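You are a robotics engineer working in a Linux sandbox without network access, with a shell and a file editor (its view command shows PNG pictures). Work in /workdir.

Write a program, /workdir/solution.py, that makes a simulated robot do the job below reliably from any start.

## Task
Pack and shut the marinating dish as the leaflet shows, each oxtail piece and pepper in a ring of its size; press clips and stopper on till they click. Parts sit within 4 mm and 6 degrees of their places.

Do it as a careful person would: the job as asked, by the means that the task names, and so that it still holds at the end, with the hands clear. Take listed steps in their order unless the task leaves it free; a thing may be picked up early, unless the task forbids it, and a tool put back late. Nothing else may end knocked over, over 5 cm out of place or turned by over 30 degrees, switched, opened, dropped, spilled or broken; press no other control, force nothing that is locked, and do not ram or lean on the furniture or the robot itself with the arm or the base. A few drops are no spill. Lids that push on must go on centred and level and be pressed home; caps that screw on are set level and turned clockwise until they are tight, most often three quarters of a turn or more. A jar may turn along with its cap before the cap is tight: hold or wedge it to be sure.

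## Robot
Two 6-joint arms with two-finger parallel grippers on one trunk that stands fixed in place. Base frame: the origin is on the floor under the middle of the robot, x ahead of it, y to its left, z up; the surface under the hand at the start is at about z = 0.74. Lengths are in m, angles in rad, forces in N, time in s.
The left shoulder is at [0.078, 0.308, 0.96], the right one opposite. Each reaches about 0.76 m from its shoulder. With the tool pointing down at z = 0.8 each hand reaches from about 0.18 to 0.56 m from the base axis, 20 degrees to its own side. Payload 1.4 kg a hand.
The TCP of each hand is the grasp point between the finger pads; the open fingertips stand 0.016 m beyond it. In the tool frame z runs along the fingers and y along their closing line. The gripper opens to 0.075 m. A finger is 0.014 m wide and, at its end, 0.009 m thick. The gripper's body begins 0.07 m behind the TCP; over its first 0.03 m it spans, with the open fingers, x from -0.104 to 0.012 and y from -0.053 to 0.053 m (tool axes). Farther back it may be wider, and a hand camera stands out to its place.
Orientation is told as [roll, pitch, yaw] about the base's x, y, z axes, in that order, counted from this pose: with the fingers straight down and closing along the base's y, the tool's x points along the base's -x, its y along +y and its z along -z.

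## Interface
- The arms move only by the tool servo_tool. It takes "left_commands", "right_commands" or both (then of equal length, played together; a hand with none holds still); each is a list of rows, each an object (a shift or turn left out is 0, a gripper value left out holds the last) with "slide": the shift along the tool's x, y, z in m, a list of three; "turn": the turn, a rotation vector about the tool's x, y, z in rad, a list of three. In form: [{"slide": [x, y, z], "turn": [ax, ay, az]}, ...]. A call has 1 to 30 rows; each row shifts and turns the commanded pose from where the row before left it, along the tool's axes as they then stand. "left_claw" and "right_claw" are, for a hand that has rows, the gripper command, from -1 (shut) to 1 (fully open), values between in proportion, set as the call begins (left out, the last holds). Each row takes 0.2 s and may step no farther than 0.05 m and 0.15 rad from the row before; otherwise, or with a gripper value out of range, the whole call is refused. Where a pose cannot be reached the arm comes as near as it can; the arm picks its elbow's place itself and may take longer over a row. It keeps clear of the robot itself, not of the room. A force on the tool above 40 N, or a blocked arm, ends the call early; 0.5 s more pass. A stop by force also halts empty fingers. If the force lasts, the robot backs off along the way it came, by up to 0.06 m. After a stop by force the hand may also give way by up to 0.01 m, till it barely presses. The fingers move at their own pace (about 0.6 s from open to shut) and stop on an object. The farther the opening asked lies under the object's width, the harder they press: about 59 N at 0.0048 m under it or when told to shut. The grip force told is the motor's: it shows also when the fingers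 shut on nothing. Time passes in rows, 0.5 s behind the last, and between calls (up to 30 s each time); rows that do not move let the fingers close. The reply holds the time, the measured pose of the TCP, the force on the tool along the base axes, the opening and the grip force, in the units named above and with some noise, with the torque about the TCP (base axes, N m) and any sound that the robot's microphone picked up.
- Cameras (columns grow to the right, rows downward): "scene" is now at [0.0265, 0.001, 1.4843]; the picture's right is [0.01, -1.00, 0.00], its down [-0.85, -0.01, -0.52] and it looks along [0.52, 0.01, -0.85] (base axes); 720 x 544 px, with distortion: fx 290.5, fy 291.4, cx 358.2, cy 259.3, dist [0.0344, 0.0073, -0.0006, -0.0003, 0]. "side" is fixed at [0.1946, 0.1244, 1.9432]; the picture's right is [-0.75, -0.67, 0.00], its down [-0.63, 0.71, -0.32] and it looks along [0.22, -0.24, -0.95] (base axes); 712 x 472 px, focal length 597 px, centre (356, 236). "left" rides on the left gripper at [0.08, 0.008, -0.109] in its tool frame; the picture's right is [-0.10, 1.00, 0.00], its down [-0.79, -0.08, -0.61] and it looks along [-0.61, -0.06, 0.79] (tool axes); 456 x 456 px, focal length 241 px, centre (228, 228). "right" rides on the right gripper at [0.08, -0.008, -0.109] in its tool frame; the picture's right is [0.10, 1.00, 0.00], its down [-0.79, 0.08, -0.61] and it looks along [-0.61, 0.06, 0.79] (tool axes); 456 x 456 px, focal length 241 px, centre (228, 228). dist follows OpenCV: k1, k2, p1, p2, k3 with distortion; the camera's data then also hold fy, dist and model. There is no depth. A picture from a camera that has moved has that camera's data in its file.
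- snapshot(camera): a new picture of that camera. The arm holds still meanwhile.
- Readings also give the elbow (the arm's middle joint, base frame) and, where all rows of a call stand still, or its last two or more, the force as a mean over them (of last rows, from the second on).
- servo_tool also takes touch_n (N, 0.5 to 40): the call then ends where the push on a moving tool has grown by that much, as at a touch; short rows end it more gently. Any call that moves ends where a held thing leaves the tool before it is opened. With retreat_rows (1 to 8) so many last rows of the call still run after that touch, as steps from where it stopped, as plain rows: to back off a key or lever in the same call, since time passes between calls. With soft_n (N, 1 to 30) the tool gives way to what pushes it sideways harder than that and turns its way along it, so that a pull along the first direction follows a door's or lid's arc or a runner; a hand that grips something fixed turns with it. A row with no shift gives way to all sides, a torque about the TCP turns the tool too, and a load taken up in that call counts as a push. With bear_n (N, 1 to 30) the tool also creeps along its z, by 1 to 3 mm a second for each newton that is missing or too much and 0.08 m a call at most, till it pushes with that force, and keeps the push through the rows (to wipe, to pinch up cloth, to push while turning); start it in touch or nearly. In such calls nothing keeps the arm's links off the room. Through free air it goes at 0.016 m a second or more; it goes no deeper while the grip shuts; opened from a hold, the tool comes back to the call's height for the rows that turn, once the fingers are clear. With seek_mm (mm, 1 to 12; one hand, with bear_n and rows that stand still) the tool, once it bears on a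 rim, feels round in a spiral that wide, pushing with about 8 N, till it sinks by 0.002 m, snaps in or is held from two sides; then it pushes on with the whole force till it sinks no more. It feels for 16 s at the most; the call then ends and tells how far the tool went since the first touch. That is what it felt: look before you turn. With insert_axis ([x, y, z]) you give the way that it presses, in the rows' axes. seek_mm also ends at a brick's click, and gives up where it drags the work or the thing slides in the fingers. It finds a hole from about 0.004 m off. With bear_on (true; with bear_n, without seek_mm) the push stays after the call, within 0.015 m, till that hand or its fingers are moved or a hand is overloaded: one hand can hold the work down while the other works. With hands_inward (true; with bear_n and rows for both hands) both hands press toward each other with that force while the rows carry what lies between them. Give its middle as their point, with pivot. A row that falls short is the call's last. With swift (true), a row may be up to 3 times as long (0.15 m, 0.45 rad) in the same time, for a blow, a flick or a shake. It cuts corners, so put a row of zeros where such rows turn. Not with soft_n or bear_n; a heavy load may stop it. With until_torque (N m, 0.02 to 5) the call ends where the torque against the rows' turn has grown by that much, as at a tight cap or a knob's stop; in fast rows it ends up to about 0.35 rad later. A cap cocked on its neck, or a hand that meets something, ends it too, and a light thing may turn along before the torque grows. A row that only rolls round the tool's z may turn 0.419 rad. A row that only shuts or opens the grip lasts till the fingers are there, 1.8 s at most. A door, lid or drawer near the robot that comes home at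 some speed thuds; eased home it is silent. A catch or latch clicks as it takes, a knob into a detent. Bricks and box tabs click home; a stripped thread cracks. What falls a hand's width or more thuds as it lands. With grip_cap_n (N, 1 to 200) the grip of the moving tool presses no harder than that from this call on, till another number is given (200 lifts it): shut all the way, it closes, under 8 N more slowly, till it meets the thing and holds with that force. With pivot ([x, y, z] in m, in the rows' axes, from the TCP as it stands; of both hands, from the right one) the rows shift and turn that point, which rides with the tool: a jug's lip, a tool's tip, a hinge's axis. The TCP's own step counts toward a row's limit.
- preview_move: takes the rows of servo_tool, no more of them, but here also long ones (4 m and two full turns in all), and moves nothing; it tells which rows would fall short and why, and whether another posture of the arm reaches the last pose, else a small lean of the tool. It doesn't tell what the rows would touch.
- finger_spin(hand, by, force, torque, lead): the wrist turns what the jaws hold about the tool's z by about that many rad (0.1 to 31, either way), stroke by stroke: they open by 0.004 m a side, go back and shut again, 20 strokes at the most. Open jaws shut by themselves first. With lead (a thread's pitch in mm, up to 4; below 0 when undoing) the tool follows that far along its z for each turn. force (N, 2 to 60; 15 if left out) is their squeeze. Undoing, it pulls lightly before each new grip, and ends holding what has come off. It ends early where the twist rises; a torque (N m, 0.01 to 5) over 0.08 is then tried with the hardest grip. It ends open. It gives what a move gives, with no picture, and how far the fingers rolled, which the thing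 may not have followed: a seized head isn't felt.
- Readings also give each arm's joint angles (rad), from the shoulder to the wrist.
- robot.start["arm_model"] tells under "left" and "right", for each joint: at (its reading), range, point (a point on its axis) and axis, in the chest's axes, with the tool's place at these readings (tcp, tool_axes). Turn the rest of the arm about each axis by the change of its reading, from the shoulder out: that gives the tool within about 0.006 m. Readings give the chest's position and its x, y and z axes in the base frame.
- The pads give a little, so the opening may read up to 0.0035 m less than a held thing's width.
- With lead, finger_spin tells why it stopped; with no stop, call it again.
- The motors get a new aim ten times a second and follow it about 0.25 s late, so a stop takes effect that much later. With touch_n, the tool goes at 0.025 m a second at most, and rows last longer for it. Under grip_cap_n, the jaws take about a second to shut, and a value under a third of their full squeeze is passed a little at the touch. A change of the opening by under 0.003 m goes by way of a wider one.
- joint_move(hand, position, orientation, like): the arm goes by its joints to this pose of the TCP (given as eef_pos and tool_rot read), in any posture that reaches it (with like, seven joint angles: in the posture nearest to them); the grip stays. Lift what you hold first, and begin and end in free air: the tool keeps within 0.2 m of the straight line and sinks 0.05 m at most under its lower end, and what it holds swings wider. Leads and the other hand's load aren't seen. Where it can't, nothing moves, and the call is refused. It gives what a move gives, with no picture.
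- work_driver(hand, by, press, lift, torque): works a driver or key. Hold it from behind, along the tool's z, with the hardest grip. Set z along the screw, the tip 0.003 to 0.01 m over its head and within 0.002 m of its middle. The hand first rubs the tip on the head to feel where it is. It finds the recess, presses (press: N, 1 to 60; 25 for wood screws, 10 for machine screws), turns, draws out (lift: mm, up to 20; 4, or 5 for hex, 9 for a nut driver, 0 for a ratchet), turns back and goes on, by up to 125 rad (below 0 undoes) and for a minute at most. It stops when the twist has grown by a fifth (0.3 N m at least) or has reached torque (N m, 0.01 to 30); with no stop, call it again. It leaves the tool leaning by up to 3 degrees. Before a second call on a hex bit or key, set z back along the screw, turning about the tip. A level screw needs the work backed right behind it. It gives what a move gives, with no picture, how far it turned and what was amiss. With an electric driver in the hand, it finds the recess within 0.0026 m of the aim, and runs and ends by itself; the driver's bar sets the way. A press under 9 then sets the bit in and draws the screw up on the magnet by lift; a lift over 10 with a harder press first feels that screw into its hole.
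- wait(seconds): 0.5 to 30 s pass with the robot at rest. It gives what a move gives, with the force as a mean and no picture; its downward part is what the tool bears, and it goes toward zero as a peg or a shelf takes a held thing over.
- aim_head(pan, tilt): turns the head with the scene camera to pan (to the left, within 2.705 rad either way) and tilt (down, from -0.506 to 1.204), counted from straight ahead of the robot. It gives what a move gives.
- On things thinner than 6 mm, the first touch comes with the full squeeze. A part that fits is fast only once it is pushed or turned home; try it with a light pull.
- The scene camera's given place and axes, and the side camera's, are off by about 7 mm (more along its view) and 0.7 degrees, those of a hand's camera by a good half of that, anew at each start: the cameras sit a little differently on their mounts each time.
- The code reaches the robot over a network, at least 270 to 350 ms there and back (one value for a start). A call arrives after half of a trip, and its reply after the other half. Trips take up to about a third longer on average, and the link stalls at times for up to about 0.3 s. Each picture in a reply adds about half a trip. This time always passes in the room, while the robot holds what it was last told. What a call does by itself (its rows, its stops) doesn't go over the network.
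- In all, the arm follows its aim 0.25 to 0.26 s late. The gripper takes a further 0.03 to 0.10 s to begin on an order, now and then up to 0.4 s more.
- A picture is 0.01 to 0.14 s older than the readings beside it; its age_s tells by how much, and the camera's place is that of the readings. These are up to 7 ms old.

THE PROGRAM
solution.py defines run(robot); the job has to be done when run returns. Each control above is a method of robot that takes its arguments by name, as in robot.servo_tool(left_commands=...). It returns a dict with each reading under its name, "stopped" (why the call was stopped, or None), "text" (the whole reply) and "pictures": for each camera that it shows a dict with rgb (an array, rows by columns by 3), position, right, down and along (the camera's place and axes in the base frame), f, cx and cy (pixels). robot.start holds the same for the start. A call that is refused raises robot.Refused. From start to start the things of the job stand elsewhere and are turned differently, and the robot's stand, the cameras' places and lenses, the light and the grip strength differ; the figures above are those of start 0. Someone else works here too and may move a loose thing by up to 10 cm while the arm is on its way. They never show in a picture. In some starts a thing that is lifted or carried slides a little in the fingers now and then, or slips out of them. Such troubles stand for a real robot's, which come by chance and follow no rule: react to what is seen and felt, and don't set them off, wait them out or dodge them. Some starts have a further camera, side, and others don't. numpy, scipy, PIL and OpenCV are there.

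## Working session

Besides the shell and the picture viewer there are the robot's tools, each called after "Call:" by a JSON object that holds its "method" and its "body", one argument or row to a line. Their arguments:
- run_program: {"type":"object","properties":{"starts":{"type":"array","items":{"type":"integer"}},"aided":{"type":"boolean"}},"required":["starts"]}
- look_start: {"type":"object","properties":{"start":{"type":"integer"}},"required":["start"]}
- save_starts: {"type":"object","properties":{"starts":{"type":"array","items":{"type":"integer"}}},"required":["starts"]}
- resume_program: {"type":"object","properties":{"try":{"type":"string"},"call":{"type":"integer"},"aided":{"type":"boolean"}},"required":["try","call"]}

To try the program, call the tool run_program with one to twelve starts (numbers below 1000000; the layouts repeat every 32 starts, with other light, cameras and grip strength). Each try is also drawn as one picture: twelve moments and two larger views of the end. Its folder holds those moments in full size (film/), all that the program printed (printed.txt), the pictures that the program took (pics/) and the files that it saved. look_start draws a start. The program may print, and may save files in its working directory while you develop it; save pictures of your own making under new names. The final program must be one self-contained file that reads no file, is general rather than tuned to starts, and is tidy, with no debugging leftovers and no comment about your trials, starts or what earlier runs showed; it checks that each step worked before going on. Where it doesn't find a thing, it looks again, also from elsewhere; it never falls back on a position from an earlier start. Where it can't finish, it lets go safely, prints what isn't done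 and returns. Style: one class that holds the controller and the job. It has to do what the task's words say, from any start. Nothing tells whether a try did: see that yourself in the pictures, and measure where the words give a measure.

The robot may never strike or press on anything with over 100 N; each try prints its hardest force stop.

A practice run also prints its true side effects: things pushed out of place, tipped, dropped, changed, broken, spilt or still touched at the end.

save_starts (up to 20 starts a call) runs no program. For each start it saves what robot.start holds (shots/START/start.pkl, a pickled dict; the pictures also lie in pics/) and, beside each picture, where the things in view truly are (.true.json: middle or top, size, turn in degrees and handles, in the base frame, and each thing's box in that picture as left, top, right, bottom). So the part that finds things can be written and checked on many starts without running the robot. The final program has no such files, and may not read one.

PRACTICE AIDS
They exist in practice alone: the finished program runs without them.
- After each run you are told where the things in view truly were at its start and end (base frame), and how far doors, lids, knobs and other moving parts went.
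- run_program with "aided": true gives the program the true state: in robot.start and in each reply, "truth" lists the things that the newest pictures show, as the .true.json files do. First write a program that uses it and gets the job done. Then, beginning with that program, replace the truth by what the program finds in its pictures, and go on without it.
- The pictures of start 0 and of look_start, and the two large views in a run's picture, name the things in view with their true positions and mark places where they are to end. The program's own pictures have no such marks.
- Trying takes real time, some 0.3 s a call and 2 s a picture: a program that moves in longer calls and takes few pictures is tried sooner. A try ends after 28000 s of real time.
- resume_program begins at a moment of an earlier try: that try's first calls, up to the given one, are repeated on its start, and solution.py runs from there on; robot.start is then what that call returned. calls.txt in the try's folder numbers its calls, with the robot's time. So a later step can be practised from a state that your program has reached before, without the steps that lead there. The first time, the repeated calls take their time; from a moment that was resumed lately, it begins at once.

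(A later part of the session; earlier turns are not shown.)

Call:
{"method": "run_program", "body": {
  "starts": [21,16,11,19],
  "aided": true
}}

```text
start 21: the program ran to its end; ended at 750 s after 292 calls; force stops 0; side effects: none; picture: runs/023_start21/film.png
truly, at the start (base frame, m): marinating dish middle [0.295, -0.1, 0.77], turned -90.0 degrees; marinating rack middle [0.449, 0.2, 0.761], turned -90.0 degrees; large curried oxtail piece middle [0.311, 0.412, 0.757], turned 121.0 degrees; large curried oxtail piece middle [0.312, 0.192, 0.761], turned -2.0 degrees; large curried oxtail piece middle [0.245, 0.116, 0.761], turned 65.0 degrees; large curried oxtail piece middle [0.328, 0.333, 0.757], turned 93.0 degrees; small curried oxtail piece middle [0.291, 0.266, 0.761], turned -90.0 degrees; small curried oxtail piece middle [0.313, 0.116, 0.761], turned -2.0 degrees; scotch bonnet pepper middle [0.436, 0.047, 0.756], turned -80.0 degrees; scotch bonnet pepper middle [0.5, 0.044, 0.756], turned 54.0 degrees; marinating lid middle [0.319, -0.456, 0.757], turned 113.0 degrees; lid clip middle [0.497, -0.28, 0.751], turned 31.0 degrees; lid clip middle [0.437, -0.082, 0.751], turned 106.0 degrees; lid clip middle [0.468, -0.215, 0.751], turned 97.0 degrees; lid clip middle [0.472, -0.161, 0.751], turned 32.0 degrees; vent stopper middle [0.423, -0.005, 0.752], turned 155.0 degrees
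truly, at the end (base frame, m): marinating dish middle [0.307, -0.111, 0.77], turned -89.0 degrees; marinating rack middle [0.305, -0.109, 0.767], turned -89.0 degrees; large curried oxtail piece middle [0.345, -0.187, 0.77], turned 61.0 degrees; large curried oxtail piece middle [0.343, -0.032, 0.77], turned -50.0 degrees; large curried oxtail piece middle [0.27, -0.184, 0.77], turned 127.0 degrees; large curried oxtail piece middle [0.269, -0.034, 0.77], turned -20.0 degrees; small curried oxtail piece middle [0.261, -0.109, 0.77], turned -158.0 degrees; small curried oxtail piece middle [0.351, -0.111, 0.77], turned 64.0 degrees; scotch bonnet pepper middle [0.307, -0.145, 0.769], turned -107.0 degrees; scotch bonnet pepper middle [0.306, -0.075, 0.769], turned 22.0 degrees; marinating lid middle [0.319, -0.456, 0.757], turned 113.0 degrees; lid clip middle [0.497, -0.28, 0.751], turned 31.0 degrees; lid clip middle [0.437, -0.082, 0.751], turned 106.0 degrees; lid clip middle [0.468, -0.215, 0.751], turned 97.0 degrees; lid clip middle [0.472, -0.161, 0.751], turned 32.0 degrees; vent stopper middle [0.423, -0.005, 0.752], turned 155.0 degrees
Setback: the hand does not get down to the rack
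Setback: no hand can bring the rack to its place
Setback: no hand can bring the rack to its place
Not done: 1 x rack, 1 x large oxtail, 1 x lid, 4 x clip, 1 x stopper

start 16: the program ran to its end; ended at 1293 s after 566 calls; force stops 0; side effects: none; picture: runs/023_start16/film.png
truly, at the start (base frame, m): marinating dish middle [0.318, -0.092, 0.77], turned -86.0 degrees; marinating rack middle [0.581, 0.262, 0.761], turned 96.0 degrees; large curried oxtail piece middle [0.364, 0.281, 0.761], turned -79.0 degrees; large curried oxtail piece middle [0.353, 0.206, 0.761], turned -12.0 degrees; large curried oxtail piece middle [0.275, 0.143, 0.761], turned 55.0 degrees; large curried oxtail piece middle [0.298, 0.292, 0.761], turned 122.0 degrees; small curried oxtail piece middle [0.52, 0.05, 0.757], turned -87.0 degrees; small curried oxtail piece middle [0.341, 0.132, 0.761], turned -12.0 degrees; scotch bonnet pepper middle [0.506, -0.095, 0.756], turned -21.0 degrees; scotch bonnet pepper middle [0.462, -0.229, 0.756], turned 0.0 degrees; marinating lid middle [0.408, -0.402, 0.757], turned -178.0 degrees; lid clip middle [0.45, -0.106, 0.751], turned -143.0 degrees; lid clip middle [0.456, 0.028, 0.751], turned -48.0 degrees; lid clip middle [0.54, 0.108, 0.751], turned -75.0 degrees; lid clip middle [0.484, -0.153, 0.751], turned 88.0 degrees; vent stopper middle [0.382, -0.286, 0.752], turned -154.0 degrees
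truly, at the end (base frame, m): marinating dish middle [0.319, -0.093, 0.77], turned -86.0 degrees; marinating rack middle [0.318, -0.092, 0.767], turned -87.0 degrees; large curried oxtail piece middle [0.275, -0.017, 0.77], turned -132.0 degrees; large curried oxtail piece middle [0.349, -0.013, 0.77], turned -37.0 degrees; large curried oxtail piece middle [0.359, -0.165, 0.77], turned 83.0 degrees; large curried oxtail piece middle [0.285, -0.169, 0.77], turned -68.0 degrees; small curried oxtail piece middle [0.272, -0.095, 0.77], turned -53.0 degrees; small curried oxtail piece middle [0.363, -0.088, 0.77], turned -119.0 degrees; scotch bonnet pepper middle [0.32, -0.128, 0.769], turned -175.0 degrees; scotch bonnet pepper middle [0.316, -0.058, 0.769], turned -172.0 degrees; marinating lid middle [0.319, -0.093, 0.81], turned 94.0 degrees; lid clip middle [0.29, -0.234, 0.799], turned 94.0 degrees; lid clip middle [0.366, -0.229, 0.799], turned -86.0 degrees; lid clip middle [0.347, 0.049, 0.799], turned -86.0 degrees; lid clip middle [0.271, 0.044, 0.799], turned 95.0 degrees; vent stopper middle [0.319, -0.093, 0.828], turned -124.0 degrees
Setback: the clip does not click
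The dish is packed and shut.

start 11: the program ran to its end; ended at 1021 s after 402 calls; force stops 0; side effects: none; picture: runs/023_start11/film.png
truly, at the start (base frame, m): marinating dish middle [0.355, -0.1, 0.77], turned -90.0 degrees; marinating rack middle [0.526, 0.239, 0.761], turned -92.0 degrees; large curried oxtail piece middle [0.361, 0.277, 0.761], turned -69.0 degrees; large curried oxtail piece middle [0.373, 0.405, 0.757], turned 177.0 degrees; large curried oxtail piece middle [0.287, 0.14, 0.761], turned 105.0 degrees; large curried oxtail piece middle [0.289, 0.23, 0.761], turned -1.0 degrees; small curried oxtail piece middle [0.218, 0.014, 0.757], turned 164.0 degrees; small curried oxtail piece middle [0.364, 0.126, 0.761], turned -2.0 degrees; scotch bonnet pepper middle [0.539, 0.034, 0.756], turned -65.0 degrees; scotch bonnet pepper middle [0.507, -0.069, 0.756], turned 67.0 degrees; marinating lid middle [0.396, -0.476, 0.757], turned -98.0 degrees; lid clip middle [0.514, -0.215, 0.751], turned -179.0 degrees; lid clip middle [0.487, -0.158, 0.751], turned -92.0 degrees; lid clip middle [0.566, -0.196, 0.751], turned 146.0 degrees; lid clip middle [0.41, -0.28, 0.751], turned 98.0 degrees; vent stopper middle [0.544, -0.148, 0.752], turned 170.0 degrees
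truly, at the end (base frame, m): marinating dish middle [0.354, -0.099, 0.77], turned -91.0 degrees; marinating rack middle [0.355, -0.101, 0.767], turned -90.0 degrees; large curried oxtail piece middle [0.317, -0.022, 0.77], turned -107.0 degrees; large curried oxtail piece middle [0.353, 0.418, 0.757], turned -171.0 degrees; large curried oxtail piece middle [0.393, -0.177, 0.77], turned 61.0 degrees; large curried oxtail piece middle [0.395, -0.026, 0.77], turned -62.0 degrees; small curried oxtail piece middle [0.4, -0.101, 0.77], turned 73.0 degrees; small curried oxtail piece middle [0.309, -0.101, 0.77], turned 46.0 degrees; scotch bonnet pepper middle [0.354, -0.136, 0.769], turned -103.0 degrees; scotch bonnet pepper middle [0.355, -0.064, 0.769], turned -103.0 degrees; marinating lid middle [0.396, -0.476, 0.757], turned -98.0 degrees; lid clip middle [0.514, -0.215, 0.751], turned -179.0 degrees; lid clip middle [0.487, -0.158, 0.751], turned -92.0 degrees; lid clip middle [0.566, -0.196, 0.751], turned 146.0 degrees; lid clip middle [0.41, -0.28, 0.751], turned 98.0 degrees; vent stopper middle [0.544, -0.148, 0.752], turned 170.0 degrees
Setback: the rack does not go in
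Setback: the pepper is not where it was seen
Setback: the rack is not where it was seen
Setback: the rack is not where it was seen
Setback: the rack is not where it was seen
Setback: the rack is not where it was seen
Setback: the rack is not where it was seen
Setback: the rack is not where it was seen
Not done: 1 x large oxtail, 1 x lid, 4 x clip, 1 x stopper

start 19: the program ran to its end; ended at 650 s after 254 calls; force stops 0; side effects: none; picture: runs/023_start19/film.png
truly, at the start (base frame, m): marinating dish middle [0.313, -0.17, 0.77], turned -92.0 degrees; marinating rack middle [0.596, 0.209, 0.761], turned -168.0 degrees; large curried oxtail piece middle [0.274, 0.334, 0.757], turned 116.0 degrees; large curried oxtail piece middle [0.389, 0.211, 0.761], turned -176.0 degrees; large curried oxtail piece middle [0.276, 0.069, 0.761], turned 51.0 degrees; large curried oxtail piece middle [0.309, 0.216, 0.761], turned 118.0 degrees; small curried oxtail piece middle [0.289, 0.144, 0.761], turned -83.0 degrees; small curried oxtail piece middle [0.342, 0.053, 0.761], turned -16.0 degrees; scotch bonnet pepper middle [0.433, -0.064, 0.756], turned 179.0 degrees; scotch bonnet pepper middle [0.477, -0.003, 0.756], turned -41.0 degrees; marinating lid middle [0.436, -0.478, 0.757], turned -2.0 degrees; lid clip middle [0.491, -0.072, 0.751], turned -147.0 degrees; lid clip middle [0.505, -0.173, 0.751], turned 62.0 degrees; lid clip middle [0.473, -0.255, 0.751], turned -20.0 degrees; lid clip middle [0.516, -0.292, 0.751], turned -170.0 degrees; vent stopper middle [0.549, -0.024, 0.752], turned 151.0 degrees
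truly, at the end (base frame, m): marinating dish middle [0.313, -0.17, 0.77], turned -92.0 degrees; marinating rack middle [0.598, 0.204, 0.761], turned -168.0 degrees; large curried oxtail piece middle [0.274, 0.334, 0.757], turned 116.0 degrees; large curried oxtail piece middle [0.389, 0.211, 0.761], turned -176.0 degrees; large curried oxtail piece middle [0.276, 0.069, 0.761], turned 51.0 degrees; large curried oxtail piece middle [0.309, 0.216, 0.761], turned 118.0 degrees; small curried oxtail piece middle [0.289, 0.144, 0.761], turned -83.0 degrees; small curried oxtail piece middle [0.342, 0.053, 0.761], turned -16.0 degrees; scotch bonnet pepper middle [0.433, -0.064, 0.756], turned 179.0 degrees; scotch bonnet pepper middle [0.477, -0.003, 0.756], turned -41.0 degrees; marinating lid middle [0.436, -0.478, 0.757], turned -2.0 degrees; lid clip middle [0.491, -0.072, 0.751], turned -147.0 degrees; lid clip middle [0.505, -0.173, 0.751], turned 62.0 degrees; lid clip middle [0.473, -0.255, 0.751], turned -20.0 degrees; lid clip middle [0.516, -0.292, 0.751], turned -170.0 degrees; vent stopper middle [0.549, -0.024, 0.752], turned 151.0 degrees
Setback: the rack does not go down
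Setback: the rack does not go down
Setback: the rack does not go down
Setback: the rack does not go down
Setback: the rack does not go down
Setback: the rack does not go down
Not done: 1 x rack, 2 x pepper, 2 x small oxtail, 4 x large oxtail, 1 x lid, 4 x clip, 1 x stopper
```

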